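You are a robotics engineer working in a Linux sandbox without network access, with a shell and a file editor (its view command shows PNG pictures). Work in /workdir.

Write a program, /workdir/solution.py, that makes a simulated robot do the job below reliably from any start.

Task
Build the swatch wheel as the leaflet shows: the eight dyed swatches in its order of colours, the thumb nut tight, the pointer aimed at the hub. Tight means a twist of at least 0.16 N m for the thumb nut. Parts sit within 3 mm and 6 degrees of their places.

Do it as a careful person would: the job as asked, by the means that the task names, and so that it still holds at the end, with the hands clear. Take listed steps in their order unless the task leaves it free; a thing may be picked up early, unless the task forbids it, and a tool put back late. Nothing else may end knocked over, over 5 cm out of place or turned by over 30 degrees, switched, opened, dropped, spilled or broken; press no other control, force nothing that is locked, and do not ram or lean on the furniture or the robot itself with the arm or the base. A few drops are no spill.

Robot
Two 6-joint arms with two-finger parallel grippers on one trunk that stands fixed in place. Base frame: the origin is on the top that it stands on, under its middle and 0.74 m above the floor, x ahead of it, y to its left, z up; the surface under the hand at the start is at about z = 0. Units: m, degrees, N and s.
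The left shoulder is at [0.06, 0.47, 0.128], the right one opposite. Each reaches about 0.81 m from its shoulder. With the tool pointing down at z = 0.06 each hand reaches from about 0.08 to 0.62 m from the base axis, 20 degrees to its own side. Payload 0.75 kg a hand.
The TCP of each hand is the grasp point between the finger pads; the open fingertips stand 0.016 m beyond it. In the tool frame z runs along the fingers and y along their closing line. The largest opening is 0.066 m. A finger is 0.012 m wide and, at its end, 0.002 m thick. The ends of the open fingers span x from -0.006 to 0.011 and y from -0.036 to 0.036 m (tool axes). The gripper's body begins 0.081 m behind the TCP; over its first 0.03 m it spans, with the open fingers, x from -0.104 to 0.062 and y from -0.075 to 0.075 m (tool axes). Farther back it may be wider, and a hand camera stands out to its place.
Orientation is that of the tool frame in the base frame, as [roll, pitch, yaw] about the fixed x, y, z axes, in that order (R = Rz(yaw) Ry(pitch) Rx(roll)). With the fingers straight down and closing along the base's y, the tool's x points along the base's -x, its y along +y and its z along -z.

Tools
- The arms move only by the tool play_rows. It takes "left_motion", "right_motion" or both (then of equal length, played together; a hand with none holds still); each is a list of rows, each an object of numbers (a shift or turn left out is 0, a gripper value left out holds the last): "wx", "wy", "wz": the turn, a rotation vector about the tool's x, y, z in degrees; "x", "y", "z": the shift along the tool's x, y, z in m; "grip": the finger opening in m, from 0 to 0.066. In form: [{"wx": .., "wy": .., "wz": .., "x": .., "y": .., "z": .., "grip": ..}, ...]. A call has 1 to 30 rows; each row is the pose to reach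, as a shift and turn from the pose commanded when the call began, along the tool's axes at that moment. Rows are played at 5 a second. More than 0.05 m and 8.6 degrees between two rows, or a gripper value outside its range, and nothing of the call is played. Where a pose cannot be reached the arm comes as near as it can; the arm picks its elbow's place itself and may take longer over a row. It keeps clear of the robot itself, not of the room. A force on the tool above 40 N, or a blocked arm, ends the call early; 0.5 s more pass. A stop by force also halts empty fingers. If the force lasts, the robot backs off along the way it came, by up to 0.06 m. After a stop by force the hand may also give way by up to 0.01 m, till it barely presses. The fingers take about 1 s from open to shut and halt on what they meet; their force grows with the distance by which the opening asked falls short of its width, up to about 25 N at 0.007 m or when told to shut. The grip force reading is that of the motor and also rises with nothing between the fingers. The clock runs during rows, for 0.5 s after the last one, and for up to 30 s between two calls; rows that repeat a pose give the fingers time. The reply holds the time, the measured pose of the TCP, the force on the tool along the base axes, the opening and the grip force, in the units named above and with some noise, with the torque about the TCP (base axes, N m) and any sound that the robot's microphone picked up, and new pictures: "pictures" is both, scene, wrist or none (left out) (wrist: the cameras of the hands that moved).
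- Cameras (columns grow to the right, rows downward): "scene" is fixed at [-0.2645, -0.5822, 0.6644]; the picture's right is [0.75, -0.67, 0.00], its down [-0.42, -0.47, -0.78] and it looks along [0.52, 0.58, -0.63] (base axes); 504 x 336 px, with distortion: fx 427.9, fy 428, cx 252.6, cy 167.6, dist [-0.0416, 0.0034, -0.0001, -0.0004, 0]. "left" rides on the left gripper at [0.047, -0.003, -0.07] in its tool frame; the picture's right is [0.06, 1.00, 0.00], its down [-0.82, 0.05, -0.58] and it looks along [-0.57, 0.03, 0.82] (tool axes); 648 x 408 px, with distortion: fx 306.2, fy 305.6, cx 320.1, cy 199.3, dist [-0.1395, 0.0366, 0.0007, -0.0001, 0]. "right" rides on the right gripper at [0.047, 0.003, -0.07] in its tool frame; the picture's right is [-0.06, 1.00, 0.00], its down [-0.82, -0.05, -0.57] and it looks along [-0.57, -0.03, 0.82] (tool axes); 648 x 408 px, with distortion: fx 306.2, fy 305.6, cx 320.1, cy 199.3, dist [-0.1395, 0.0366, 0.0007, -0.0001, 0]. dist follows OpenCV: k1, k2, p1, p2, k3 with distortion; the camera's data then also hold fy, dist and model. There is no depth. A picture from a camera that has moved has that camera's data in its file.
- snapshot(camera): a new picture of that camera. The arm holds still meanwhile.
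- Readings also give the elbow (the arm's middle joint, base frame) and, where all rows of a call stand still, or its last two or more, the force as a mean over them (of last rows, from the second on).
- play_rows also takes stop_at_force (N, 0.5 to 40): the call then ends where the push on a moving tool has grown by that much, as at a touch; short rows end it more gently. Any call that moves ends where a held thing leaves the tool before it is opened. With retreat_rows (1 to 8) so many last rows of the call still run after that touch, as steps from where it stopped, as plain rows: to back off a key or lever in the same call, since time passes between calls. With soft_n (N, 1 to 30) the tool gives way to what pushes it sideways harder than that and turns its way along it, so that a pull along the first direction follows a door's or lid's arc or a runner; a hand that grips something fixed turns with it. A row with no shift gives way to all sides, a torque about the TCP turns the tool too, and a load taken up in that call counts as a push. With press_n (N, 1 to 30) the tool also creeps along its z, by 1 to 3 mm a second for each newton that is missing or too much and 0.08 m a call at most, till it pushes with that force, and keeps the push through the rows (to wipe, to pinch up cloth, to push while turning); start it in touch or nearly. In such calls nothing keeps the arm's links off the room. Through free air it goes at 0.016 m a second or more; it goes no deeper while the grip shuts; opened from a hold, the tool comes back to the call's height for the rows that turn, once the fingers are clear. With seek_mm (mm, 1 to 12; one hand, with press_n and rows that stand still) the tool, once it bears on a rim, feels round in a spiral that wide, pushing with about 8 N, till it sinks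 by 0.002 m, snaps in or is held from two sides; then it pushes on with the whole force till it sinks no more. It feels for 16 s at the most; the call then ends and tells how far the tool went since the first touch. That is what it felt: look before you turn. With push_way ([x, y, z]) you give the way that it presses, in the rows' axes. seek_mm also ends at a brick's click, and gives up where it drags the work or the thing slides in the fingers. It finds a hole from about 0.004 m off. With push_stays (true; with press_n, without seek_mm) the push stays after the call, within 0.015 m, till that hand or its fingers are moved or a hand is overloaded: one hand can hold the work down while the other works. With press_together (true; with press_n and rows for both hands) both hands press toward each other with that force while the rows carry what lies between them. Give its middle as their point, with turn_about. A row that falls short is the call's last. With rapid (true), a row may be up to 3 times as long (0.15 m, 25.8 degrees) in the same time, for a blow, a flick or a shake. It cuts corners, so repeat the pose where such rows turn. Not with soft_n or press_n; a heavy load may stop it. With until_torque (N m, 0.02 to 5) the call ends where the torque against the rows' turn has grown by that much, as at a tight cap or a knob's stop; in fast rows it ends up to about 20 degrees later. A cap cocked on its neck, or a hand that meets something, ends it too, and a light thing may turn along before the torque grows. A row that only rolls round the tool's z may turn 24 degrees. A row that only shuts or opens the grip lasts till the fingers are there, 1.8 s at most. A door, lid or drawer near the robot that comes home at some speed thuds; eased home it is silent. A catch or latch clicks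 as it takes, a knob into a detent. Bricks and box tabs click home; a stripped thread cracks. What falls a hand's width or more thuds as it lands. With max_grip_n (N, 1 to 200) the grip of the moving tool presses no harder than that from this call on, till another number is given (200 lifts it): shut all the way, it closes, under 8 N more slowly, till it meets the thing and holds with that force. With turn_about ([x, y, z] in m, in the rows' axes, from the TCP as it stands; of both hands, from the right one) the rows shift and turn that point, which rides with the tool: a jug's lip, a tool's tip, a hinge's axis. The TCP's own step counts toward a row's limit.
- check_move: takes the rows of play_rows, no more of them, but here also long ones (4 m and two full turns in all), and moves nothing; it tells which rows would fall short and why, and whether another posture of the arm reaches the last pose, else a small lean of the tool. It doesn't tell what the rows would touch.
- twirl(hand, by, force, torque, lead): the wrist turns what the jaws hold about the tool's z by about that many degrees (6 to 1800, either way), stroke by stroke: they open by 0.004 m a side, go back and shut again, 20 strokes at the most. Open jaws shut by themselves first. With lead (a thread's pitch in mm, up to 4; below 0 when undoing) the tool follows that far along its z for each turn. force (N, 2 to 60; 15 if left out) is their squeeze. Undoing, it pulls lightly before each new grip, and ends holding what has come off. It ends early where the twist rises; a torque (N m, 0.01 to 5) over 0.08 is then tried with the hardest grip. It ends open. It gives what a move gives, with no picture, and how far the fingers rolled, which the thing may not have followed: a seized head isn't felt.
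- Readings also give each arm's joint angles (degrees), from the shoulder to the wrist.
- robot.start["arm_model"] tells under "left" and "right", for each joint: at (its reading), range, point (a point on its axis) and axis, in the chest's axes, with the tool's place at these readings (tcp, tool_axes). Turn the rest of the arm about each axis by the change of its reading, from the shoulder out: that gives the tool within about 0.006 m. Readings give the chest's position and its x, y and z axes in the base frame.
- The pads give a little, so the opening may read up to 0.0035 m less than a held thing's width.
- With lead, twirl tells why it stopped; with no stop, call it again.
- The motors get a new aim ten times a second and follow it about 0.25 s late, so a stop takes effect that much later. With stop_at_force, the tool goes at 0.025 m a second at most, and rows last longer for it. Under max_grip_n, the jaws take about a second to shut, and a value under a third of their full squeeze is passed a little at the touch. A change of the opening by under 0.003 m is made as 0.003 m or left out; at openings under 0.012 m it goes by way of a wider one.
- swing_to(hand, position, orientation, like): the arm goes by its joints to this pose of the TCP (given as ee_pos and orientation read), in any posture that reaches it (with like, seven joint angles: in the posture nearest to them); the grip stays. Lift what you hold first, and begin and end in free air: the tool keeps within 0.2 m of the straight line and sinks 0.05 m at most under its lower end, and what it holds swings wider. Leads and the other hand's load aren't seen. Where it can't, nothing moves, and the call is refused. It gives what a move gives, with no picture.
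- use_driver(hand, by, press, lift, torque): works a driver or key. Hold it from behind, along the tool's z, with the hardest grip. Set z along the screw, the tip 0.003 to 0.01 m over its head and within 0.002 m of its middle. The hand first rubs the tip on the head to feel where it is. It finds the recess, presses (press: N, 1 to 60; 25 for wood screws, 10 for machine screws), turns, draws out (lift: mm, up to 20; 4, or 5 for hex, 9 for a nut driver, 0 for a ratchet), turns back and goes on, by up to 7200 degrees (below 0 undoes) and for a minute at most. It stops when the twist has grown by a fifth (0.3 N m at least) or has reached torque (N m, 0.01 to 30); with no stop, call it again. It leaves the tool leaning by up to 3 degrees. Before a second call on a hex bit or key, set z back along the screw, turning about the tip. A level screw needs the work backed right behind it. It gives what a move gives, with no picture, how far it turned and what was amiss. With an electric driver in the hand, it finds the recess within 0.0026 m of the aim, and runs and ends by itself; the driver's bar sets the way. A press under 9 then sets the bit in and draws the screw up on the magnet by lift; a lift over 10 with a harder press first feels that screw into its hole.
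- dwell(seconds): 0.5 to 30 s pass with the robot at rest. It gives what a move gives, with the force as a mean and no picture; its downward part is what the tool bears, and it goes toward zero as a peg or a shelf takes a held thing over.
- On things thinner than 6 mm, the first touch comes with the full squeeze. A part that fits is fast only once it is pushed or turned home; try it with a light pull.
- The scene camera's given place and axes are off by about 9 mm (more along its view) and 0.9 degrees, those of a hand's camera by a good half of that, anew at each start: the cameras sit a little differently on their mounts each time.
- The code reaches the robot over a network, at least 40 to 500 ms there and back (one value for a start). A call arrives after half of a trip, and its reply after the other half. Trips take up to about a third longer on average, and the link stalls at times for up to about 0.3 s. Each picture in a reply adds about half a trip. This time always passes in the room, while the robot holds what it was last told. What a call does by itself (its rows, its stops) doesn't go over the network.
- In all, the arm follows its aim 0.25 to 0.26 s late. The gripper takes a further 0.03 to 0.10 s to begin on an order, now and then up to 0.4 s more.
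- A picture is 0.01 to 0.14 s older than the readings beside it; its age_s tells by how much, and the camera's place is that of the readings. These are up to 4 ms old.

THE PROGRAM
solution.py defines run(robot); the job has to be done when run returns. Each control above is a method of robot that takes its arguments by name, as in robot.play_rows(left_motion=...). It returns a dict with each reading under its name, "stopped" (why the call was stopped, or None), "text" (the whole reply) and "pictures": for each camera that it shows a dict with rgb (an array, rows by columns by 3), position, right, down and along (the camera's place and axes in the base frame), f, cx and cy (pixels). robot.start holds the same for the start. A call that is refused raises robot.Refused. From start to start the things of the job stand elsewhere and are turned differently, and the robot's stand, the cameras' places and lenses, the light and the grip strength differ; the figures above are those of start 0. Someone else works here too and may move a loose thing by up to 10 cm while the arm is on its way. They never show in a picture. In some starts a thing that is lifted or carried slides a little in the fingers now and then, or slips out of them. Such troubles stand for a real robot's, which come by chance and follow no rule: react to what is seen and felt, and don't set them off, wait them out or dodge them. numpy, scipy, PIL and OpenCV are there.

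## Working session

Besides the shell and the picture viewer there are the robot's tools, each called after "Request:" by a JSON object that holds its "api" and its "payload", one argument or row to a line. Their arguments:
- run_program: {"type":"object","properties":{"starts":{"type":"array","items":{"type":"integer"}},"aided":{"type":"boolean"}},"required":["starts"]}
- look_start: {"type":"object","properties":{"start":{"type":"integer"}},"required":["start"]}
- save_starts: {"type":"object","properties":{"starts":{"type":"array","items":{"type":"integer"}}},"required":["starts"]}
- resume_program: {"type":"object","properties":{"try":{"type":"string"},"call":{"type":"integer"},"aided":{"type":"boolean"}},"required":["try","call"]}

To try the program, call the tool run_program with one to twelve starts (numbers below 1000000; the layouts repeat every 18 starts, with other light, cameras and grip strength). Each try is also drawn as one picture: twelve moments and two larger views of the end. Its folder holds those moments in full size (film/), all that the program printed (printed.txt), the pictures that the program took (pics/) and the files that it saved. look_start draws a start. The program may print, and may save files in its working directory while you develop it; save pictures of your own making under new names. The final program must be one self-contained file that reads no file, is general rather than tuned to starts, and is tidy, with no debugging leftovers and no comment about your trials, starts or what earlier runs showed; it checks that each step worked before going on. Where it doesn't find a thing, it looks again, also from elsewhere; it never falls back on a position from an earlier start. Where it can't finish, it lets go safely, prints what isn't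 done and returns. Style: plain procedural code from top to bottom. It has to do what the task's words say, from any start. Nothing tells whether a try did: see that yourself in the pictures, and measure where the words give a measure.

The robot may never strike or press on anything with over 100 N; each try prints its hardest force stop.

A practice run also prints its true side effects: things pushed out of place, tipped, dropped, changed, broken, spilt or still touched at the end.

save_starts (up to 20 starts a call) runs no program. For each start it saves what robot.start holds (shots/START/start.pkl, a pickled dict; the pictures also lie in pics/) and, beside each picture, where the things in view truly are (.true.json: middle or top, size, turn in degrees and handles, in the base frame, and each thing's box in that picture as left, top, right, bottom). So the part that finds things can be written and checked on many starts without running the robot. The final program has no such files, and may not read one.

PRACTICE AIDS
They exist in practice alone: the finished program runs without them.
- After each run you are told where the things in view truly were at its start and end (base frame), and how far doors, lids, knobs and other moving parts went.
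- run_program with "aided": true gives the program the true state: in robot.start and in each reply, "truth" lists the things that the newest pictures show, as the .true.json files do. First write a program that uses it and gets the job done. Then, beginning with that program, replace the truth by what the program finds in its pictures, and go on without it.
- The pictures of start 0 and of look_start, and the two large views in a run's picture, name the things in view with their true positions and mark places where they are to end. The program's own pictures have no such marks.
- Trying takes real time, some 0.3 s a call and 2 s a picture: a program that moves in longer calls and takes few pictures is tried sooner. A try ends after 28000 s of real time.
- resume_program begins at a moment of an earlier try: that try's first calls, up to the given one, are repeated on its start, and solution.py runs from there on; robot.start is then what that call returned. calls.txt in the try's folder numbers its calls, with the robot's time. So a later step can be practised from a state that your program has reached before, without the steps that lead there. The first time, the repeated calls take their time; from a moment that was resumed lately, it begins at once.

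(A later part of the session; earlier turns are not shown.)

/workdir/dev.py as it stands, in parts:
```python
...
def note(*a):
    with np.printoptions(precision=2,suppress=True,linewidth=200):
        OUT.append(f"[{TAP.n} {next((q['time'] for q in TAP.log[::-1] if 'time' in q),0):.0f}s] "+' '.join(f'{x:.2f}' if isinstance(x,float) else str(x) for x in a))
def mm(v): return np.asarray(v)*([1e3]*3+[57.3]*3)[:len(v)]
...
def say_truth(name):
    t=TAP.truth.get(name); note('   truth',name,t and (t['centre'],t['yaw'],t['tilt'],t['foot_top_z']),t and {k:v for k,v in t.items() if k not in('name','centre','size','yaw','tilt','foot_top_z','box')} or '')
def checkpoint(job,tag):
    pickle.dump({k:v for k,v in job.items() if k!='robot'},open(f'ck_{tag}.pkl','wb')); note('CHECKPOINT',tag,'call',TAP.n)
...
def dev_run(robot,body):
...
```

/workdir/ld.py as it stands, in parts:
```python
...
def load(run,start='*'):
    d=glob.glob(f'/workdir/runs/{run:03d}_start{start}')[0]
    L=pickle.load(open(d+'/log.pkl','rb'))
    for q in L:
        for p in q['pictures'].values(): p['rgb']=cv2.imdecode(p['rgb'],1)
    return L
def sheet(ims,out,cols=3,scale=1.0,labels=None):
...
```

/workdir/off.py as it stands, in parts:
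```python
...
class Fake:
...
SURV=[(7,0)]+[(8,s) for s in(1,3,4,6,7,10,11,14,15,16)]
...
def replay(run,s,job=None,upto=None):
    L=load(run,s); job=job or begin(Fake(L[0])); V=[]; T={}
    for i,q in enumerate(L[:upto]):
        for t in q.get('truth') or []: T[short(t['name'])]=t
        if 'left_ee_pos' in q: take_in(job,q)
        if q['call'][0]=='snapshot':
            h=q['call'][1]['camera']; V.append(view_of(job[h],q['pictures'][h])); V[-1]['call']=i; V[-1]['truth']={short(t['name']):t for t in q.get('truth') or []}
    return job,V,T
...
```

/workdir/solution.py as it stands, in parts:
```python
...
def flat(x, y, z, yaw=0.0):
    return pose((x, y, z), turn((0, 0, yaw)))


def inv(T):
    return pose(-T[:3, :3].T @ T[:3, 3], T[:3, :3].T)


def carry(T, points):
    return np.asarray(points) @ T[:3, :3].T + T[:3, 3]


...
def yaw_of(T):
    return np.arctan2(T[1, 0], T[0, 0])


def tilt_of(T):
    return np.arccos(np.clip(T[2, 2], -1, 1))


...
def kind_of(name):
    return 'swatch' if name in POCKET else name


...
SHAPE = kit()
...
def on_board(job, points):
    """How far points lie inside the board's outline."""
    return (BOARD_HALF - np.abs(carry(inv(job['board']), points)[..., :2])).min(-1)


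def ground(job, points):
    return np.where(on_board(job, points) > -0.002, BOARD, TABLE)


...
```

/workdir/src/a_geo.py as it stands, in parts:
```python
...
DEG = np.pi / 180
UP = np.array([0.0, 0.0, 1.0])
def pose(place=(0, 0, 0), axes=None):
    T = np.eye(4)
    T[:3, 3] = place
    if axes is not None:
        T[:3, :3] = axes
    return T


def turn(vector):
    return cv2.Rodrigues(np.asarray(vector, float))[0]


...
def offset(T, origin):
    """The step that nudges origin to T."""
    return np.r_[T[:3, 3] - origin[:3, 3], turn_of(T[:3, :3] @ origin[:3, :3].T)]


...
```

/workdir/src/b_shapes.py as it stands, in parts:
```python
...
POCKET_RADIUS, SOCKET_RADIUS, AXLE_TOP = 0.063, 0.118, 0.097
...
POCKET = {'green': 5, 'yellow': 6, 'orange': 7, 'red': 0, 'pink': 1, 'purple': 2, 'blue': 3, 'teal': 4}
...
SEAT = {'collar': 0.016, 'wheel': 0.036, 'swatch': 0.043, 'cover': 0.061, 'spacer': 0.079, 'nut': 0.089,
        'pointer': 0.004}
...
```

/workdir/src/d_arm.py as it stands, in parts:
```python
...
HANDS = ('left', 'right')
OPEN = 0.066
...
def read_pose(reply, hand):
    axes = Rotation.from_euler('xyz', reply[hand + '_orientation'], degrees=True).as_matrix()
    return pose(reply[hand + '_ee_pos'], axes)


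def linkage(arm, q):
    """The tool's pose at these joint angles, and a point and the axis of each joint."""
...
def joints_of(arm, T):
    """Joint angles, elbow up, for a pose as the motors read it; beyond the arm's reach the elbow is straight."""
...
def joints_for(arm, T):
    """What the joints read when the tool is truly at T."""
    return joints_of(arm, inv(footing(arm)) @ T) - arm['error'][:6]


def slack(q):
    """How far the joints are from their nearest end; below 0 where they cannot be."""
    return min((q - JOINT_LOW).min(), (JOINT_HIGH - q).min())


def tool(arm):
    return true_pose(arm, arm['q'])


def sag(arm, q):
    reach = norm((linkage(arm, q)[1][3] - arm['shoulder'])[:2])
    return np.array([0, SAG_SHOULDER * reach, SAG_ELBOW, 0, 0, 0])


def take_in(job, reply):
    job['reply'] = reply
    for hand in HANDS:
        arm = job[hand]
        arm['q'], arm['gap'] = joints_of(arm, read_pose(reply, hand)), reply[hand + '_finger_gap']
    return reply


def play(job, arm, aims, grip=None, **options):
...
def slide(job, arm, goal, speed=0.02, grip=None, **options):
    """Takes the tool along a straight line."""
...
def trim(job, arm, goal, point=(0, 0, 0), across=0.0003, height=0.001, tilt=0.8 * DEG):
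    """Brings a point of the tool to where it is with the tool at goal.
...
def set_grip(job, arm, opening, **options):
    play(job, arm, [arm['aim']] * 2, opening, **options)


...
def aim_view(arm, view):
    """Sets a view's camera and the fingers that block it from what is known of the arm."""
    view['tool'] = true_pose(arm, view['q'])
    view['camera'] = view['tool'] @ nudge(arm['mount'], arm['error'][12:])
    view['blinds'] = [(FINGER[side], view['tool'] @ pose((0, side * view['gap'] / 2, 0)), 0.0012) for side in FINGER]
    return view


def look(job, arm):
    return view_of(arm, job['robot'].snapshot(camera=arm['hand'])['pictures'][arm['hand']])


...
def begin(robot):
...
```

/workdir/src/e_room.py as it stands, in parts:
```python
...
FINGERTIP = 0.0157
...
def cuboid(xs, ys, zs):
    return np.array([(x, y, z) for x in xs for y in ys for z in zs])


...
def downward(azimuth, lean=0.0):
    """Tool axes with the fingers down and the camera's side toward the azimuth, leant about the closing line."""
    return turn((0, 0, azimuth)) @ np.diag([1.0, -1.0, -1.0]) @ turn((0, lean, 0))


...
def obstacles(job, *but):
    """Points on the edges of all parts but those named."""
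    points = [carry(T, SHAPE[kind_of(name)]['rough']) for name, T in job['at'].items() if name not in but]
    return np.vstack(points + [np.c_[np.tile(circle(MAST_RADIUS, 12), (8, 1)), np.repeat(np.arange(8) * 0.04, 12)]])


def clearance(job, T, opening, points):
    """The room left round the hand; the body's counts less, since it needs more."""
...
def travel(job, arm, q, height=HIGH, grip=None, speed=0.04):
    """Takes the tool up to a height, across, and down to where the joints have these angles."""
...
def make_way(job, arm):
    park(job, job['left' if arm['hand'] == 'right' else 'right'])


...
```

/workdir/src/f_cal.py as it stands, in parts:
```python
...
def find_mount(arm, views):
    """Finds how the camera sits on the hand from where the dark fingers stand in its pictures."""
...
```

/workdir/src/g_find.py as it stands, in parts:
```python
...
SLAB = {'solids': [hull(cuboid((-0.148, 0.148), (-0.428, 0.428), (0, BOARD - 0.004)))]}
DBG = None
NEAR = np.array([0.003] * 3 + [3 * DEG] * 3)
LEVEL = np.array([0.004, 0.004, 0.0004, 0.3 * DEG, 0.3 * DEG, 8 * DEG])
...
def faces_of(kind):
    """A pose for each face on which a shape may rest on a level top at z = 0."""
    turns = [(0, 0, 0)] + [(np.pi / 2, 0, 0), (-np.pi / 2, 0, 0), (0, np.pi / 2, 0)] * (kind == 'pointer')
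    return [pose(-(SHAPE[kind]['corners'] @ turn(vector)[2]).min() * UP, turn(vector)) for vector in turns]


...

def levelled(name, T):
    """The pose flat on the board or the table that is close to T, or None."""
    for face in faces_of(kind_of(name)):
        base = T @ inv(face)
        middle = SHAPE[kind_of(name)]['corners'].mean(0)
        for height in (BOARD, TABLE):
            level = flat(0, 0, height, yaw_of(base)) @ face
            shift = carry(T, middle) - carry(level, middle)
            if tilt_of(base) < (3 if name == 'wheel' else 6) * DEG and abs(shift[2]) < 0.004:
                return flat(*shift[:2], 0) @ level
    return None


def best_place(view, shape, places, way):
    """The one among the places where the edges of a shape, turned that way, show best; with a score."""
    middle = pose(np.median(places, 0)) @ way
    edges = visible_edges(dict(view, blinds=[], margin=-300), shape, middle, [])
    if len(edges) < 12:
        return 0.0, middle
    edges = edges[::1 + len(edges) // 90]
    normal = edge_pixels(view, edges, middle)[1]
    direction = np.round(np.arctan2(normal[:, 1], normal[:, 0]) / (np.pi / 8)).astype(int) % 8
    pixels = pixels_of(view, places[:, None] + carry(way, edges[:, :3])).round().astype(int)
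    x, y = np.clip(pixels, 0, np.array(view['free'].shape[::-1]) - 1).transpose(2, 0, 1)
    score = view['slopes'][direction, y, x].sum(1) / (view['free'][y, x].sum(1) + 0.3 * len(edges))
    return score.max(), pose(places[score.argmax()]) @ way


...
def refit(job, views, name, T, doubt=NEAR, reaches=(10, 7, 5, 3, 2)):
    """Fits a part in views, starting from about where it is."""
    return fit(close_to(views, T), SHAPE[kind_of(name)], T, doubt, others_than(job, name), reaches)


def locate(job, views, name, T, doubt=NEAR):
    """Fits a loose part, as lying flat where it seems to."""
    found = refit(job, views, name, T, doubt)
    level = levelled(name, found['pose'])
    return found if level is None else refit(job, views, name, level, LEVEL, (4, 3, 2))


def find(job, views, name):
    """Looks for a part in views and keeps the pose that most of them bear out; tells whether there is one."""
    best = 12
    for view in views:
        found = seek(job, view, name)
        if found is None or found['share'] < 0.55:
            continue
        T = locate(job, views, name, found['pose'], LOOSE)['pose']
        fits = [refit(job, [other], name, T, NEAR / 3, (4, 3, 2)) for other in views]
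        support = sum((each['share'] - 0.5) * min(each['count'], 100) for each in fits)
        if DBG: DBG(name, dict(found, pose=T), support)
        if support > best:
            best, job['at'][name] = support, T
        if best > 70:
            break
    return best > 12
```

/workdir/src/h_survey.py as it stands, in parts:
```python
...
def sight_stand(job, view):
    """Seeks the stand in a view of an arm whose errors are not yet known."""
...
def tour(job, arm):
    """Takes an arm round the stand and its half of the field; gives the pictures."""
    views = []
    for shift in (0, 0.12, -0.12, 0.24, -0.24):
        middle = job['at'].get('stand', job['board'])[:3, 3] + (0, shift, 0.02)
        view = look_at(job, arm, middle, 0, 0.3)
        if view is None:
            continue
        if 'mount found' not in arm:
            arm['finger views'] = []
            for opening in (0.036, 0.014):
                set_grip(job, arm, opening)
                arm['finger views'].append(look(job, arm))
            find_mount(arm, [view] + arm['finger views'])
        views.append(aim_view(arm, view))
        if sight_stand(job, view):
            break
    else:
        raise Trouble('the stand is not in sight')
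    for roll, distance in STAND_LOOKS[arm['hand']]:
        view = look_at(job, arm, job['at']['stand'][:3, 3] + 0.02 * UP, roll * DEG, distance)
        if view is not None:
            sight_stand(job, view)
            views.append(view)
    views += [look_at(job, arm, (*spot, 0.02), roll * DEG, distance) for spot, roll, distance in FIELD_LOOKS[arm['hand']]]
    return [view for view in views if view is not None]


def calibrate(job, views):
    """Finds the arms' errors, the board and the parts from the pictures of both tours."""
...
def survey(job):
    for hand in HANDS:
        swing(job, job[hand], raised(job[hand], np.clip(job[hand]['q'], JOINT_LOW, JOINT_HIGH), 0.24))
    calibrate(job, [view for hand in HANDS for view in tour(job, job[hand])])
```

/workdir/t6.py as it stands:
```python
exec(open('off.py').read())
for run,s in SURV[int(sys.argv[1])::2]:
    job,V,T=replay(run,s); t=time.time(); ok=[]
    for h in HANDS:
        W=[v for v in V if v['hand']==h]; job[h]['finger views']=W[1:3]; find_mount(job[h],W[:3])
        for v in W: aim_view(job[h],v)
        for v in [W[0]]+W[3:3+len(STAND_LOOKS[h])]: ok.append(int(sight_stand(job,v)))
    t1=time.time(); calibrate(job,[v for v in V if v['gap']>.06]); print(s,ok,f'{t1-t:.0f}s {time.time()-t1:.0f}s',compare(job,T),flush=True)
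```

View /workdir/start0/pics/000_scene.png

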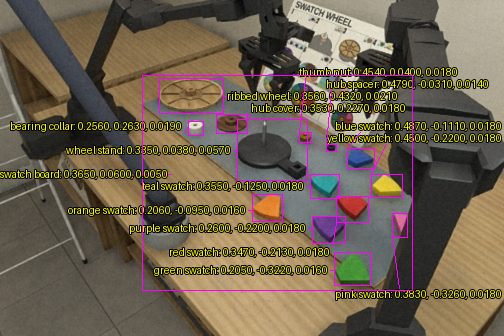

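```bash
cd /workdir && cat > build.sh <<'E'
#!/bin/bash
cd /workdir
if [ -z "$1" ]; then cat src/*.py | grep -v '#dev$' > solution.py; else cat src/*.py dev.py "$1" > solution.py; fi
python3 -m py_compile solution.py
E
python3 - <<'E'
import re
p='src/g_find.py'; s=open(p).read()
s=s.replace("DBG = None\n","").replace("        if DBG: DBG(name, dict(found, pose=T), support)\n","")
a=s.index("def levelled("); b=s.index("def best_place(")
s=s[:a]+'''def levelled(job, name, T):
    """The pose flat on the board or the table that is next to T, or None."""
    corners = SHAPE[kind_of(name)]['corners']
    face = min(faces_of(kind_of(name)), key=lambda face: tilt_of(T @ inv(face)))
    middle = carry(T, corners.mean(0))
    level = flat(0, 0, ground(job, middle), yaw_of(T @ inv(face))) @ face
    shift = middle - carry(level, corners.mean(0))
    return flat(*shift[:2], 0) @ level if abs(shift[2]) < 0.008 else None


'''+s[b:]
a=s.index("def locate("); b=s.index("def find(")
s=s[:a]+'''def locate(job, views, name, T, doubt=NEAR):
    """Fits a loose part, as lying flat unless it clearly doesn't."""
    found = refit(job, views, name, T, doubt)
    level = levelled(job, name, found['pose'])
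    if level is None:
        return found
    lying = refit(job, views, name, level, LEVEL, (6, 4, 3, 2))
    depth = on_board(job, carry(lying['pose'], SHAPE[kind_of(name)]['corners'].mean(0)))
    return lying if lying['share'] > found['share'] - (0.15 if abs(depth) > 0.015 else 0.03) else found


'''+s[b:]
open(p,'w').write(s)
E
(OMP_NUM_THREADS=1 python3 t6.py 0 > tmp/a.txt 2>&1 & OMP_NUM_THREADS=1 python3 t6.py 1 > tmp/b.txt 2>&1; wait); cat tmp/a.txt tmp/b.txt
```

```text
0 [1, 1, 1, 1, 1, 1, 1] 9s 21s rms [0.22 0.2  0.54] missing [] 
3 [1, 1, 1, 1, 1, 1, 1] 9s 23s rms [0.21 0.18 0.48] missing [] 
6 [1, 1, 1, 1, 1, 1, 1] 9s 23s rms [0.23 0.26 0.48] missing [] 
10 [1, 1, 1, 1, 1, 1, 1] 9s 22s rms [0.35 0.23 0.44] missing [] 
14 [1, 1, 1, 1, 1, 1, 1] 10s 25s rms [0.19 0.16 0.46] missing [] 
16 [1, 1, 1, 1, 1, 1, 1] 9s 20s rms [0.24 0.22 0.53] missing [] 
1 [1, 1, 1, 1, 1, 1, 1] 10s 28s rms [0.2  0.17 0.49] missing [] 
4 [1, 1, 1, 1, 1, 1, 1] 9s 21s rms [0.24 0.28 0.52] missing [] 
7 [1, 1, 1, 1, 1, 1, 1] 9s 26s rms [0.24 0.33 0.45] missing [] 
11 [1, 1, 1, 1, 1, 1, 1] 10s 23s rms [0.16 0.28 0.48] missing [] 
15 [1, 1, 1, 1, 1, 1, 1] 11s 24s rms [0.19 0.29 0.56] missing [] 
```

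```bash
cd /workdir && cat > src/i_plan.py <<'E'
# ---------------------------------------------------------------- choosing grips

# Width of each part between the fingers, and how high over its underside their tips are set.
GRIP = {'collar': (0.040, 0.004), 'wheel': (0.0316, 0.010), 'swatch': (0.054, 0.0068), 'cover': (0.0354, 0.007),
        'spacer': (0.022, 0.0018), 'nut': (0.0314, 0.003), 'pointer': (0.014, 0.044)}
ROUND = ('collar', 'cover', 'spacer', 'nut')
PAD = np.array([0.0005, 0.0, FINGERTIP - 0.005])
HOVER = 0.04


def opening_for(name, spare=0.016):
    return min(GRIP[kind_of(name)][0] + spare, OPEN)


def grip_pose(name, azimuth, lean):
    """The tool's pose in the axes of a part that it grips."""
    axes = downward(azimuth, lean)
    height = GRIP[kind_of(name)][1] + 0.005 * np.cos(lean) + 0.007 * abs(np.sin(lean))
    return pose(height * UP - axes @ PAD, axes)


def grips(name, steepest):
    kind = kind_of(name)
    azimuths = {'swatch': (90, 270), 'pointer': (0, 90, 180, 270)}.get(kind, range(0, 360, 15))
    return [grip_pose(name, azimuth * DEG, lean * DEG) for azimuth in azimuths for lean in range(-steepest, steepest + 1, 10)]


def over_ground(job, P, G, opening):
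    """The grip, moved up the part's axis as far as the fingertips need to clear the ground; or None."""
    tips = cuboid((-0.006, 0.011), (-opening / 2 - 0.002, 0, opening / 2 + 0.002), (FINGERTIP,))
    for rise in np.arange(0, 0.0071, 0.001):
        lifted = pose(rise * P[2, :3]) @ G
        points = carry(P @ lifted, tips)
        if (points[:, 2] - ground(job, points)).min() > 0.001:
            return lifted
    return None


def strain(job, arm, T, rise, opening, points):
    """What it costs an arm to have its tool at T and come there from that far above; infinite where it can't."""
    spare = min(slack(joints_for(arm, pose(height * UP) @ T)) for height in (0, rise))
    if spare < 1.5 * DEG:
        return np.inf
    room = clearance(job, T, opening, points)
    if room < 0.0008:
        return np.inf
    return 0.002 / room + 2 * DEG / spare + (np.arccos(-T[2, 2]) / (15 * DEG)) ** 2


def spins(name, goal):
    """The poses in which a part may be put in place of this one."""
    step = 45 if name == 'wheel' else 15 if name in ROUND else 360
    return [goal @ flat(0, 0, 0, spin * DEG) for spin in range(0, 360, step)]


def best_goal(job, arm, name, G, goals, points):
    """Among (pose, rise, cost), the cheapest place to take a part to in this grip: gives its cost, pose and rise."""
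    return min(((cost + strain(job, arm, P @ G, rise, opening_for(name, 0.008), points), P, rise)
                for goal, rise, cost in goals for P in spins(name, goal)), key=lambda option: option[0])


def plan(job, name, P, goals, options):
    """The cheapest (cost, arm, grip, goal, rise) that takes a part from P to one of the goals, or None."""
    points, picks, best = obstacles(job, name), [], (np.inf,)
    for hand in HANDS:
        for G in options:
            G = over_ground(job, P, G, opening_for(name)) if (P @ G)[2, 2] < -0.55 else None
            if G is not None:
                picks.append((strain(job, job[hand], P @ G, HOVER, opening_for(name), points), job[hand], G))
    known = {}
    for cost, arm, G in sorted(picks, key=lambda pick: pick[0]):
        if cost >= best[0]:
            break
        key = (arm['hand'], *G[2, :3].round(3)) if name in ROUND else len(known)
        if key not in known:
            known[key] = best_goal(job, arm, name, G, goals, points)
        if cost + known[key][0] < best[0]:
            best = (cost + known[key][0], arm, G, *known[key][1:])
    return best if len(best) > 1 else None


E
cat > src/j_hand.py <<'E'
# ---------------------------------------------------------------- picking and putting

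def seat(job, name):
    """Where a part belongs."""
    if name in POCKET:
        return job['at']['wheel'] @ flat(0, 0, 0, POCKET[name] * np.pi / 4) @ flat(POCKET_RADIUS, 0, SEAT['swatch'] - SEAT['wheel'])
    return job['at']['stand'] @ flat(SOCKET_RADIUS * (name == 'pointer'), 0, SEAT[name])


def good(found):
    return found['share'] > 0.6 and found['count'] > 20


def see_held(job, arm, view):
    """Measures how the part lies in the fingers; tells whether it is still there."""
    name, held = arm['holds']
    T = view['tool'] @ held
    found = refit(job, [view], name, T, np.array([0.003] * 3 + [5 * DEG] * 3), (16, 12, 8, 5, 3, 2))
    note('  held', name, found['share'], found['count'], mm(offset(inv(view['tool']) @ found['pose'], held)), 'gap', arm['gap'] * 1e3)  #dev
    if good(found):
        arm['holds'], job['at'][name] = (name, inv(view['tool']) @ found['pose']), found['pose']
    return good(found)


def pick(job, arm, name, G):
    """Takes a part up; tells whether it is in the hand."""
    opening = opening_for(name)
    make_way(job, arm)
    travel(job, arm, joints_for(arm, pose(HOVER * UP) @ job['at'][name] @ G), grip=opening)
    view = look(job, arm)
    found = locate(job, [view], name, job['at'][name])
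    note('pick', name, arm['hand'], found['share'], found['count'], mm(offset(found['pose'], job['at'][name])))  #dev
    job['at'][name] = found['pose']
    goal = found['pose'] @ G
    slide(job, arm, pose(0.012 * UP) @ goal, 0.01)
    note('  above', mm(offset(tool(arm), pose(0.012 * UP) @ goal)))  #dev
    trim(job, arm, pose(0.012 * UP) @ goal, PAD, 0.001, 0.002)
    slide(job, arm, goal, 0.004)
    note('  down', mm(offset(tool(arm), goal)))  #dev
    trim(job, arm, goal, PAD, 0.0007, 0.0007)
    note('  trimmed', mm(offset(tool(arm), goal)))  #dev
    set_grip(job, arm, 0)
    note('  shut', arm['gap'] * 1e3, job['reply'][arm['hand'] + '_grip_force'], mm(offset(tool(arm), goal)))  #dev
    arm['holds'] = (name, inv(tool(arm)) @ found['pose'])
    slide(job, arm, pose(HOVER * UP) @ tool(arm), 0.01)
    return see_held(job, arm, look(job, arm))


def put(job, arm, name, goal, rise):
    base = 'stand'
    relative = inv(job['at'][base]) @ goal
    travel(job, arm, joints_for(arm, pose((rise + 0.012) * UP) @ goal @ inv(arm['holds'][1])), 0.15)
    view = look(job, arm)
    see_held(job, arm, view)
    found = refit(job, [view], base, job['at'][base], LEVEL)
    note('put', name, base, found['share'], found['count'], mm(offset(found['pose'], job['at'][base])))  #dev
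    if good(found) and found['count'] > 80:
        job['at'][base] = found['pose']
    held = arm['holds'][1]
    goal = job['at'][base] @ relative @ inv(held)
    for height in (rise + 0.004, rise - 0.004, rise - 0.012, rise - 0.022, 0.02, 0.002):
        want = pose(height * UP) @ goal
        slide(job, arm, want, 0.004)
        note('  slid', height, mm(offset(tool(arm) @ held, want @ held)), np.array(job['reply'][arm['hand'] + '_force']))  #dev
        if height > rise - 0.015:
            trim(job, arm, want, held[:3, 3])
            note('  trimmed', height, mm(offset(tool(arm) @ held, want @ held)))  #dev
    see_held(job, arm, look(job, arm))
    set_grip(job, arm, opening_for(name, 0.008))
    arm['holds'] = None
    slide(job, arm, pose((rise + 0.01) * UP) @ tool(arm), 0.015)
    view = look(job, arm)
    found = refit(job, [view], name, goal @ held)
    note('  after', found['share'], found['count'], mm(offset(found['pose'], goal @ held)))  #dev
    job['at'][name] = found['pose']


E
python3 - <<'E'
p='/workdir/src/d_arm.py'; s=open(p).read()
s=s.replace("""        arm['q'], arm['gap'] = joints_of(arm, read_pose(reply, hand)), reply[hand + '_finger_gap']
""","""        arm['q'], arm['gap'] = joints_of(arm, read_pose(reply, hand)), reply[hand + '_finger_gap']
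        if arm['holds']:
            job['at'][arm['holds'][0]] = tool(arm) @ arm['holds'][1]
""")
open(p,'w').write(s)
E
cat > x2.py <<'E'
def body(robot):
    job=begin(robot); survey(job); checkpoint(job,'survey')
    for n,T in job['at'].items(): note(n,T[:3,3]*1e3,tilt_of(T)/DEG)
    for name in ('collar','wheel'):
        cost,arm,G,goal,rise=plan(job,name,job['at'][name],[(seat(job,name),AXLE_TOP-SEAT[name],0)],grips(name,40))
        note('plan',name,cost,arm['hand'],joints_for(arm,job['at'][name]@G)/DEG,joints_for(arm,goal@G)/DEG)
        pick(job,arm,name,G); say_truth(name)
        _,goal,rise=best_goal(job,arm,name,inv(arm['holds'][1]),[(seat(job,name),rise,0)],obstacles(job,name))
        put(job,arm,name,goal,rise); say_truth(name); say_truth('stand')
        checkpoint(job,name)
def run(robot): dev_run(robot,body)
E
./build.sh x2.py && cat > t7.py <<'E'
exec(open('off.py').read())
import os
if not os.path.exists('tmp/jobs.pkl'):
    J={}
    for run,s in SURV:
        job,V,T=replay(run,s)
        for h in HANDS:
            W=[v for v in V if v['hand']==h]; job[h]['finger views']=W[1:3]; find_mount(job[h],W[:3])
            for v in W: aim_view(job[h],v)
            for v in [W[0]]+W[3:3+len(STAND_LOOKS[h])]: sight_stand(job,v)
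        calibrate(job,[v for v in V if v['gap']>.06]); job.pop('robot'); job.pop('reply'); J[s]=job
        if s==0:
            for name in('collar','wheel'):
                t=time.time(); r=plan(job,name,job['at'][name],[(seat(job,name),AXLE_TOP-SEAT[name],0)],grips(name,40)); print(name,r[0],r[1]['hand'],joints_for(r[1],job['at'][name]@r[2])/DEG,joints_for(r[1],r[3]@r[2])/DEG,time.time()-t,flush=True)
    pickle.dump(J,open('tmp/jobs.pkl','wb'))
E
(OMP_NUM_THREADS=1 python3 t7.py > tmp/a.txt 2>&1 &) ; sleep 60; cat tmp/a.txt
```

```text
collar 0.3022216824434796 left [-46.22   0.13 131.22  -1.08  48.55 -35.12] [-55.16  30.71  80.37  -1.25  68.63 108.8 ] 0.21849298477172852
wheel 0.26986989226759966 left [ -7.19   1.29 128.39  -0.77  50.1  128.7 ] [-55.13  28.95  78.11  -1.23  72.64 108.79] 0.28049755096435547
```

Request:
{"api": "run_program", "payload": {
  "starts": [0],
  "aided": true
}}

```text
start 0: the program ran to its end; ended at 284 s after 135 calls; force stops 0; side effects: none; picture: runs/009_start0/film.png
truly, at the start (base frame, m): wheel stand middle [0.335, 0.038, 0.057], turned -90.0 degrees; bearing collar middle [0.256, 0.263, 0.019], turned 47.0 degrees; ribbed wheel middle [0.356, 0.432, 0.021], turned -107.0 degrees; red swatch middle [0.347, -0.213, 0.018], turned 167.0 degrees; orange swatch middle [0.206, -0.095, 0.016], turned -160.0 degrees; yellow swatch middle [0.45, -0.22, 0.018], turned -15.0 degrees; green swatch middle [0.205, -0.322, 0.016], turned -25.0 degrees; teal swatch middle [0.355, -0.125, 0.018], turned 175.0 degrees; blue swatch middle [0.487, -0.111, 0.018], turned 7.0 degrees; purple swatch middle [0.26, -0.22, 0.018], turned 165.0 degrees; pink swatch middle [0.383, -0.326, 0.018], turned 26.0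 degrees; hub cover middle [0.353, 0.227, 0.018], turned -76.0 degrees; hub spacer middle [0.479, -0.031, 0.014], turned -114.0 degrees; pointer post middle [0.489, -0.34, 0.043], turned -38.0 degrees; thumb nut middle [0.454, 0.04, 0.018], turned 5.0 degrees; swatch board middle [0.365, 0.06, 0.005], turned -90.0 degrees
truly, at the end (base frame, m): wheel stand middle [0.335, 0.038, 0.057], turned -90.0 degrees; ribbed wheel middle [0.335, 0.07, 0.057], turned 135.0 degrees; red swatch middle [0.347, -0.213, 0.018], turned 167.0 degrees; orange swatch middle [0.206, -0.095, 0.016], turned -160.0 degrees; yellow swatch middle [0.45, -0.22, 0.018], turned -15.0 degrees; green swatch middle [0.205, -0.322, 0.016], turned -25.0 degrees; teal swatch middle [0.355, -0.125, 0.018], turned 175.0 degrees; blue swatch middle [0.487, -0.111, 0.018], turned 7.0 degrees; purple swatch middle [0.26, -0.22, 0.018], turned 165.0 degrees; pink swatch middle [0.383, -0.326, 0.018], turned 26.0 degrees; hub cover middle [0.353, 0.227, 0.018], turned -76.0 degrees; hub spacer middle [0.479, -0.031, 0.014], turned -114.0 degrees; pointer post middle [0.489, -0.34, 0.043], turned -38.0 degrees; thumb nut middle [0.454, 0.04, 0.018], turned 5.0 degrees; swatch board middle [0.365, 0.06, 0.005], turned -90.0 degrees; swatch leaflet middle [0.639, 0.13, 0.133], turned -90.0 degrees
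```

```bash
cd /workdir && cat runs/009_start0/notes.txt | cut -c1-220; cat > pv.py <<'E'
# pv.py run start calls... : sheet of the pictures taken at these calls (or all after a call with +N)
import sys; from ld import *
L=load(int(sys.argv[1]),sys.argv[2]); a=sys.argv[3:]
sc=float(a.pop()[1:]) if a[-1][0]=='x' else 0.75
ids=[i for i,q in enumerate(L) if q['pictures'] and i>=int(a[0])] if a[0][0]=='+' else [int(x) for x in a]
ims=[(i,p['rgb']) for i in ids for p in L[i]['pictures'].values()][:12]
sheet([m for _,m in ims],'tmp/pv.png',min(len(ims),max(1,int(2000/(648*sc)))),sc,[i for i,_ in ims])
E
python3 pv.py 9 0 +53
```

```text
[52 136s] CHECKPOINT survey call 52
[52 136s] stand [336.1   72.22   9.03] 0.05
[52 136s] wheel [355.25 433.82   9.19] 0.14
[52 136s] green [ 210.14 -320.64    6.94] 14.19
[52 136s] yellow [ 452.91 -217.17    9.06] 0.13
[52 136s] orange [210.29 -93.82   7.62] 14.18
[52 136s] red [ 349.1  -210.56    8.94] 0.08
[52 136s] pink [ 386.48 -323.25    9.12] 0.07
[52 136s] purple [ 262.12 -218.04    9.15] 0.09
[52 136s] blue [ 489.26 -107.92    8.97] 0.20
[52 136s] teal [ 356.55 -122.62    8.88] 0.06
[52 136s] cover [353.36 229.04   9.11] 0.12
[52 136s] collar [256.16 264.76   8.88] 0.12
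[52 136s] spacer [480.53 -28.13   9.12] 0.03
[52 136s] nut [455.37  42.65   8.77] 0.08
[52 136s] pointer [ 503.04 -345.78    8.99] 0.07
[52 136s] plan collar 0.30 left [-46.2    0.07 131.22  -1.1   48.56 -34.1 ] [-55.18  30.67  80.45  -1.18  68.57 108.76]
[55 163s] pick collar left 0.989011 91 [-0.68  0.35  0.14 -0.12 -0.13 -0.47]
[56 165s]   above [-0.1   1.27 -1.33  0.29  0.05 -0.33]
[58 168s]   down [ 1.33  0.23 -0.49 -0.14  0.05  0.05]
[59 169s]   trimmed [ 0.63  0.04 -0.41 -0.27  0.39 -0.04]
[60 171s]   shut 39.00 24.70 [ 0.63  0.04 -0.31 -0.27  0.39 -0.04]
[62 173s]   held collar 0.7363089 94 [ 0.02  0.2   0.08 -0.17 -1.42  0.04] gap 39.00
[62 173s]    truth collar ([0.255, 0.264, 0.057], 47.0, 0, [0.047, 0.068]) 
[65 183s]   held collar 0.68421054 95 [ 0.06 -0.01 -0.19  0.23 -0.44  0.04] gap 39.00
[65 183s] put collar stand 0.9747475 215 [-0.    0.05 -0.26 -0.05 -0.05 -0.01]
[66 185s]   slid 0.09 [-0.63  0.26  1.66  0.11  0.16  0.23] [ 1.4 -0.4  1.6]
[68 187s]   trimmed 0.09 [-0.    0.12 -0.63  0.24  0.09  0.13]
[69 189s]   slid 0.08 [-0.92  0.22 -0.83  0.02  0.13  0.  ] [ 2.  -1.4  2.2]
[77 198s]   trimmed 0.08 [-0.25  0.94 -0.31  0.07 -0.06 -0.  ]
[78 200s]   slid 0.07 [-0.35 -0.52  0.26 -0.01  0.23 -0.01] [-0.4 -0.9  1.5]
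[86 210s]   trimmed 0.07 [ 0.54  0.04  0.19  0.17 -0.03 -0.01]
[87 211s]   slid 0.06 [ 0.27 -0.51 -0.71  0.3   0.22  0.18] [-0.2  0.   2.9]
[88 214s]   slid 0.02 [ 0.01  0.08 -0.56  0.13  0.09 -0.1 ] [ 1.4 -1.   2.2]
[89 216s]   slid 0.00 [ 0.1   0.02 -0.44  0.12  0.1  -0.24] [ 1.1 -0.2  2.9]
[90 216s]   held collar 0.90625 64 [ 0.06 -0.01  0.08  0.12  1.57  1.09] gap 39.00
[93 221s]   after 1.0 41 [ 0.45 -0.08 -0.17 -0.03 -0.5   0.  ]
[93 221s]    truth collar ([0.335, 0.07, 0.035], -105.0, 0, [0.025, 0.045]) 
[93 221s]    truth stand ([0.335, 0.038, 0.057], -90.0, 0, [0.009, 0.106]) 
[93 221s] CHECKPOINT collar call 93
[93 221s] plan wheel 0.33 left [ -6.96   1.43 128.16  -0.98  50.25   9.08] [-55.05  28.94  78.2   -1.16  72.48 -56.15]
[96 230s] pick wheel left 0.67660886 392 [-0.9   0.44 -0.65  0.57 -0.18 -0.22]
[97 232s]   above [-0.07 -0.07 -0.32 -0.1   0.24 -0.35]
[98 233s]   down [ 0.5  -0.19 -0.38 -0.02  0.21  0.03]
[98 233s]   trimmed [ 0.5  -0.19 -0.38 -0.02  0.21  0.03]
[99 235s]   shut 31.50 24.90 [ 0.3   0.7  -0.96  0.24  0.03  0.12]
[101 237s]   held wheel 0.543917 311 [ 0.02  0.68  0.57  0.43 -0.21  0.17] gap 31.50
[101 237s]    truth wheel ([0.354, 0.433, 0.06], -107.0, 0, [0.047, 0.072]) 
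[103 242s]   held wheel 0.5846044 311 [-0.15  0.79  0.56  0.49 -0.11 -0.74] gap 31.50
[103 242s] put wheel stand 0.00 0 [0. 0. 0. 0. 0. 0.]
[104 244s]   slid 0.07 [-0.12 -0.82 -1.42 -0.18  0.11  0.06] [ 4.1 -6.  -0.5]
[110 251s]   trimmed 0.07 [ 0.01  0.21 -0.81 -0.1   0.04  0.06]
[111 253s]   slid 0.06 [-0.54  1.38 -7.17  0.66  0.42  0.04] [-1.2  1.8 -1.2]
[119 262s]   trimmed 0.06 [-0.26  0.66 -0.71 -0.17 -0.03  0.04]
[120 264s]   slid 0.05 [-0.57  0.55 -5.39  0.45  0.49  0.02] [ 0.7 -0.6  0.7]
[128 274s]   trimmed 0.05 [ 0.29  0.22 -0.91 -0.45 -0.17 -0.07]
[129 275s]   slid 0.04 [-0.37  1.02 -6.17  0.59  0.5  -0.1 ] [0.3 0.1 0.5]
[130 277s]   slid 0.02 [-0.67  1.37 -8.63  0.72  0.5   0.26] [ 0.7 -1.7 -0.1]
[131 279s]   slid 0.00 [-0.15  0.82 -2.52  0.58  0.22  0.14] [ 1.2 -2.7  8.6]
[132 279s]   held wheel 0.50391 275 [ 0.35  1.03  1.    0.05  0.22 -0.16] gap 31.50
[135 284s]   after 0.7530981 386 [ 0.39 -0.07 -0.42  0.53 -0.19  0.27]
[135 284s]    truth wheel ([0.335, 0.07, 0.057], 135.0, 0, [0.045, 0.07]) 
[135 284s]    truth stand ([0.335, 0.038, 0.057], -90.0, 0, [0.009, 0.106]) 
[135 284s] CHECKPOINT wheel call 135
[135 284s] real 309.60 cpu 32.69
```

View /workdir/tmp/pv.png

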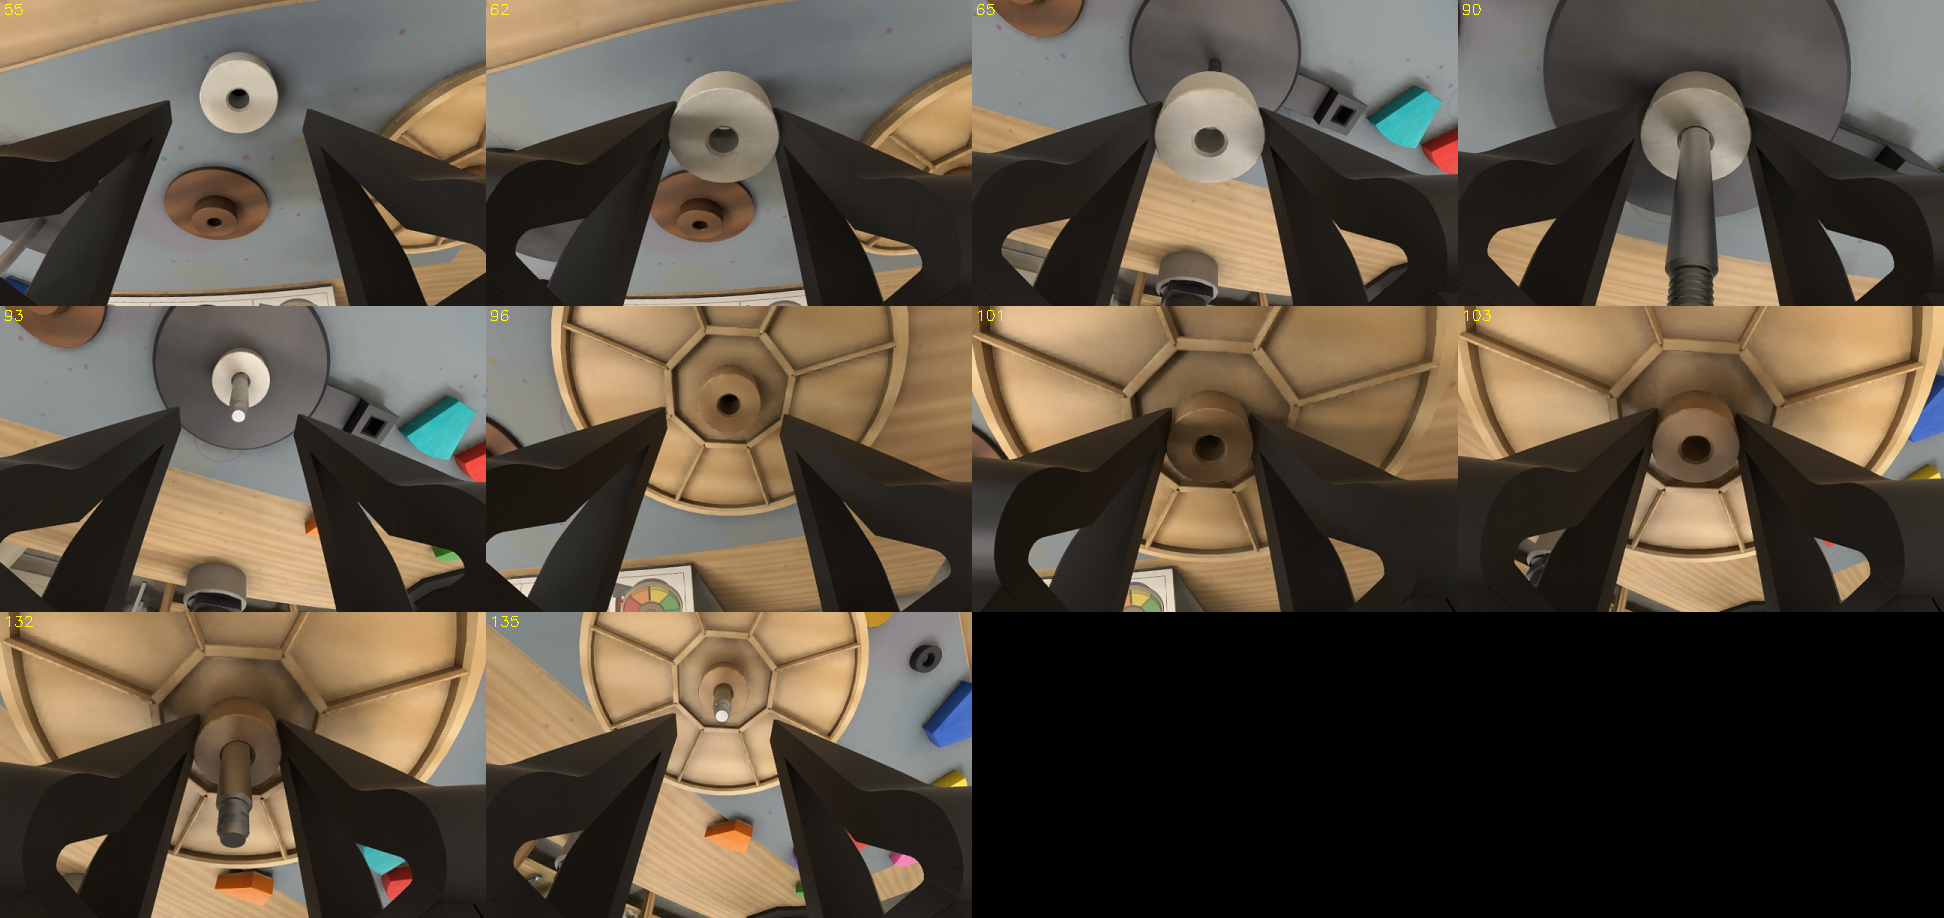

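```bash
cd /workdir && cat > t8.py <<'E'
exec(open('off.py').read())
def aims(run,s,job=None,lo=0):
    L=load(run,s); job=job or begin(Fake(L[0])); out=[]
    A={h:linkage(job[h],job[h]['aim'])[0] for h in HANDS if 'aim' in job[h]}
    for i,q in enumerate(L):
        n,kw=q['call']
        if n=='swing_to': h=kw['hand']; A[h]=pose(kw['position'],Rotation.from_euler('xyz',kw['orientation'],degrees=True).as_matrix())
        elif n=='play_rows':
            h=[k for k in kw if k.endswith('_motion')][0][:-7]; R=[A[h]]+[A[h]@pose((r['x'],r['y'],r['z']),turn(np.array([r['wx'],r['wy'],r['wz']])*DEG)) for r in kw[h+'_motion']]
            before=job[h]['q']; take_in(job,q); A[h]=R[-1]; a=[joints_of(job[h],T) for T in R]
            out.append(dict(i=i,h=h,aim=a[-1],aims=np.array(a),q=job[h]['q'],before=before,arm=job[h],gap=job[h]['gap'],f=q[h+'_force']))
        if 'left_ee_pos' in q: take_in(job,q)
    return out
if __name__=='__main__':
    for o in aims(9,0):
        if o['i']>52: print(o['i'],'moved',(o['q']-o['before'])/DEG,'res',(o['q']-o['aim']-sag(o['arm'],o['q']))/DEG)
E
python3 t8.py | cut -c1-140
```

```text
53 moved [-20.88 -24.51  15.76   0.59  -9.95 -16.28] res [ 0.1   0.25 -0.1   0.02  0.05 -0.26]
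54 moved [-50.64  24.23  15.8    0.03 -20.13 -38.26] res [ 0.33 -0.7  -0.35 -0.11  0.2   0.28]
56 moved [-0.16  3.63  2.82  0.46 -6.38  0.38] res [ 0.27 -0.32 -0.3   0.06  0.03 -0.06]
57 moved [-0.04 -0.05  0.09 -0.4  -0.49  0.12] res [-0.04 -0.05  0.09  0.04 -0.13  0.12]
58 moved [ 0.3   1.74  0.62 -0.01 -2.22  0.04] res [ 0.32 -0.32 -0.51 -0.27 -0.13  0.69]
59 moved [ 0.11  0.01 -0.03 -0.44  0.17  0.5 ] res [ 0.11  0.01 -0.03  0.01 -0.06 -0.09]
60 moved [ 0.   -0.01 -0.01  0.    0.02 -0.  ] res [ 0.11 -0.   -0.04  0.01 -0.04 -0.09]
61 moved [ 0.09 -5.13 -3.05  0.28  8.24 -0.15] res [ 0.04  0.55  0.81  0.17 -0.42  0.17]
63 moved [ -7.5   21.27 -47.52   1.42  26.12 105.32] res [ 0.37 -0.51  0.56 -0.24 -0.14 -0.33]
64 moved [ -2.82   9.38 -10.58   0.58   1.35  34.82] res [-0.08 -0.85 -0.4  -0.09  0.57 -0.26]
66 moved [-0.1   0.22  1.52  0.4  -2.17 -0.07] res [ 0.21 -0.5  -0.74 -0.12  0.54 -0.41]
67 moved [0.   0.21 0.12 0.12 0.05 0.08] res [ 0.   -0.46  0.12 -0.03  0.25 -0.33]
68 moved [-0.01  0.01 -0.03  0.01 -0.29 -0.01] res [-0.01  0.01 -0.03  0.01  0.21 -0.01]
69 moved [-0.02  0.02  1.56 -0.15 -1.73  0.08] res [-0.03 -0.52 -0.21 -0.06  0.06 -0.28]
70 moved [ 0.05 -0.01  0.07  0.01 -0.37  0.05] res [ 0.05  0.55  0.07 -0.21 -0.04  0.05]
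71 moved [-0.04 -0.03  0.01  0.1  -0.01 -0.06] res [-0.04  0.6   0.01 -0.09 -0.19 -0.06]
72 moved [ 0.01 -0.08  0.09 -0.03 -0.11  0.02] res [ 0.01  0.57  0.09 -0.19 -0.35  0.02]
73 moved [ 0.    0.04 -0.1   0.25  0.19 -0.04] res [ 0.    0.04 -0.1   0.05 -0.09 -0.04]
74 moved [-0.01 -0.03  0.06 -0.1   0.31  0.01] res [-0.01 -0.03  0.06  0.14  0.15  0.01]
75 moved [ 0.    0.03 -0.06 -0.    0.04  0.  ] res [ 0.    0.03 -0.06  0.18  0.4   0.  ]
76 moved [-0.01  0.01 -0.04 -0.    0.03 -0.01] res [-0.01  0.01 -0.04  0.23  0.49 -0.01]
77 moved [ 0.02 -0.04  0.07 -0.03 -0.12  0.02] res [ 0.02 -0.04  0.07  0.23  0.32  0.02]
78 moved [ 0.02  0.59  0.47 -0.29 -0.97  0.05] res [ 0.02 -0.43 -0.71 -0.    0.42  0.08]
79 moved [-0.02  0.   -0.03  0.22  0.37 -0.06] res [-0.02  0.   -0.03 -0.14  0.15 -0.06]
80 moved [0. 0. 0. 0. 0. 0.] res [ 0.   0.  -0.   0.   0.3  0. ]
81 moved [ 0.04 -0.    0.02 -0.08 -0.63  0.06] res [ 0.04 -0.    0.02 -0.08 -0.19  0.06]
82 moved [-0.   -0.02  0.06  0.   -0.04 -0.  ] res [-0.   -0.02  0.06  0.   -0.37 -0.  ]
83 moved [-0.02  0.   -0.01 -0.1   0.35 -0.  ] res [-0.02  0.   -0.01 -0.1  -0.08 -0.  ]
84 moved [-0.02  0.04 -0.07  0.32  0.05 -0.08] res [-0.02  0.04 -0.07  0.02  0.23 -0.08]
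85 moved [ 0.02 -0.05  0.08 -0.06 -0.22  0.03] res [ 0.02 -0.05  0.08  0.17 -0.22  0.03]
86 moved [-0.02  0.04 -0.05  0.03  0.1  -0.02] res [-0.02  0.04 -0.05  0.28 -0.17 -0.02]
87 moved [-0.01  0.72  0.93 -0.13 -1.4  -0.22] res [-0.   -0.13 -1.03  0.18  0.69 -0.16]
88 moved [-0.02  1.87  4.59  0.07 -6.68  0.04] res [ 0.01 -0.43 -0.56 -0.01  0.29  0.12]
89 moved [-0.    1.26  1.48  0.02 -2.74  0.04] res [ 0.02 -0.42 -0.6  -0.02  0.32  0.53]
91 moved [ 0.02  0.09  0.05  0.04 -0.04 -0.49] res [ 0.04 -0.33 -0.55  0.01  0.29  0.04]
92 moved [  0.07  -3.96 -10.7   -0.19  15.32   0.79] res [-0.    1.29 -0.12 -0.06  0.33 -0.04]
94 moved [ 48.72 -32.15  49.15  -1.88 -17.17 -98.1 ] res [-0.25 -0.34 -0.57  0.25  0.15 -0.03]
95 moved [ 0.05  2.57  5.46 -0.09 -8.12  0.  ] res [-0.18 -0.32 -0.21  0.17 -0.32 -0.03]
97 moved [ 0.07  3.04  2.54  0.59 -5.46 -0.31] res [-0.15 -0.41 -0.56 -0.37  0.34  0.78]
98 moved [-0.07  1.67  0.83  0.12 -2.52 -0.53] res [ 0.23 -0.32 -0.67 -0.27  0.34  0.29]
99 moved [-0.02 -0.05  0.21  0.37 -0.31 -0.36] res [ 0.21 -0.37 -0.45  0.1   0.04 -0.07]
100 moved [-0.04 -4.83 -3.14  0.04  8.27  0.15] res [-0.06  0.62  0.76  0.12 -0.24 -0.27]
102 moved [-47.7   29.52 -55.87  -1.    25.98  70.35] res [ 0.04 -0.25 -0.19  0.14 -0.11  0.06]
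104 moved [-0.03 -0.02  1.08 -0.34 -1.43 -0.07] res [ 0.24  0.66 -0.33  0.01 -0.13 -0.01]
105 moved [-0.01  0.01 -0.01  0.43  0.39  0.04] res [-0.01  0.74 -0.01  0.09  0.06  0.04]
106 moved [ 0.04 -0.07  0.07 -0.33 -0.37 -0.02] res [ 0.04  0.76  0.07 -0.01 -0.11 -0.02]
107 moved [ 0.   -0.06  0.09  0.02 -0.12 -0.  ] res [ 0.    0.78  0.09  0.02 -0.23 -0.  ]
108 moved [-0.   -0.03  0.05 -0.   -0.02 -0.  ] res [-0.    0.84  0.05  0.08 -0.25 -0.  ]
109 moved [ 0.01  0.02 -0.06 -0.02  0.13  0.01] res [ 0.01  0.94 -0.06 -0.02 -0.1   0.01]
110 moved [-0.   -0.04  0.02  0.    0.02 -0.  ] res [-0.    0.95  0.02  0.1   0.02 -0.  ]
111 moved [-0.05  0.88  1.34  0.13 -1.37 -0.02] res [ 0.24 -0.33 -0.01 -0.05 -0.1  -0.02]
112 moved [ 0.01 -0.85  0.18 -0.03 -0.66  0.  ] res [ 0.01  0.9   0.18  0.14 -0.3   0.  ]
113 moved [ 0.01 -0.02 -0.   -0.    0.02  0.01] res [ 0.01  0.98 -0.    0.18 -0.21  0.01]
114 moved [ 0.03 -0.02  0.01 -0.18  0.38  0.06] res [ 0.03 -0.02  0.01  0.05  0.09  0.06]
115 moved [ 0.    0.    0.01 -0.   -0.02  0.  ] res [ 0.    0.    0.01 -0.    0.22  0.  ]
116 moved [0. 0. 0. 0. 0. 0.] res [ 0.    0.   -0.    0.    0.33 -0.  ]
117 moved [-0.01 -0.01  0.02  0.   -0.01 -0.01] res [-0.01 -0.01  0.02  0.    0.36 -0.01]
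118 moved [-0.05  0.05 -0.07  0.08 -0.38 -0.06] res [-0.05  0.05 -0.07 -0.07  0.01 -0.06]
119 moved [ 0.05  0.01 -0.04  0.02  0.44  0.05] res [ 0.05  1.04 -0.04 -0.15  0.13  0.05]
120 moved [-0.02  1.09  0.67 -0.07 -0.96  0.03] res [ 0.26 -0.39 -0.33 -0.26 -0.01  0.05]
121 moved [ 0.01 -0.4   0.1   0.18 -0.07 -0.03] res [ 0.01  1.19  0.1   0.03  0.04 -0.03]
122 moved [ 0.02 -0.08 -0.01 -0.2   0.05  0.15] res [ 0.02  1.17 -0.01 -0.    0.21  0.15]
123 moved [-0.04 -0.27  0.    0.14 -0.42 -0.07] res [-0.04  0.9   0.    0.14 -0.12 -0.07]
124 moved [-0.    0.02  0.16 -0.02 -0.08  0.01] res [-0.    0.02  0.16  0.08 -0.35  0.01]
125 moved [ 0.03 -0.05  0.14 -0.1   0.4   0.05] res [ 0.03 -0.05  0.14 -0.1   0.12  0.05]
126 moved [ 0.02 -0.05  0.08 -0.02 -0.45  0.03] res [ 0.02 -0.05  0.08 -0.02  0.01  0.03]
127 moved [-0.   -0.07  0.15  0.04 -0.28 -0.01] res [-0.    0.95  0.15  0.14 -0.18 -0.01]
128 moved [ 0.01 -0.02  0.01 -0.    0.01  0.01] res [ 0.01  1.03  0.01  0.18 -0.06  0.01]
129 moved [-0.05  1.41  0.65  0.05 -0.83 -0.02] res [ 0.28 -0.29 -0.34 -0.21  0.04  0.44]
130 moved [-0.05  1.07  2.44  0.06 -3.4  -0.41] res [ 0.02 -0.11 -0.15 -0.   -0.22  0.03]
131 moved [-0.07  0.64  1.29  0.16 -2.2   0.02] res [-0.03 -0.49 -0.73  0.16  0.46 -0.47]
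133 moved [ 0.   -0.01 -0.01  0.    0.02 -0.  ] res [-0.03 -0.5  -0.74  0.16  0.48 -0.47]
134 moved [ 0.1  -3.05 -8.81 -0.02 11.65  0.02] res [ 0.04  0.96  0.44 -0.03 -0.25 -0.  ]
```

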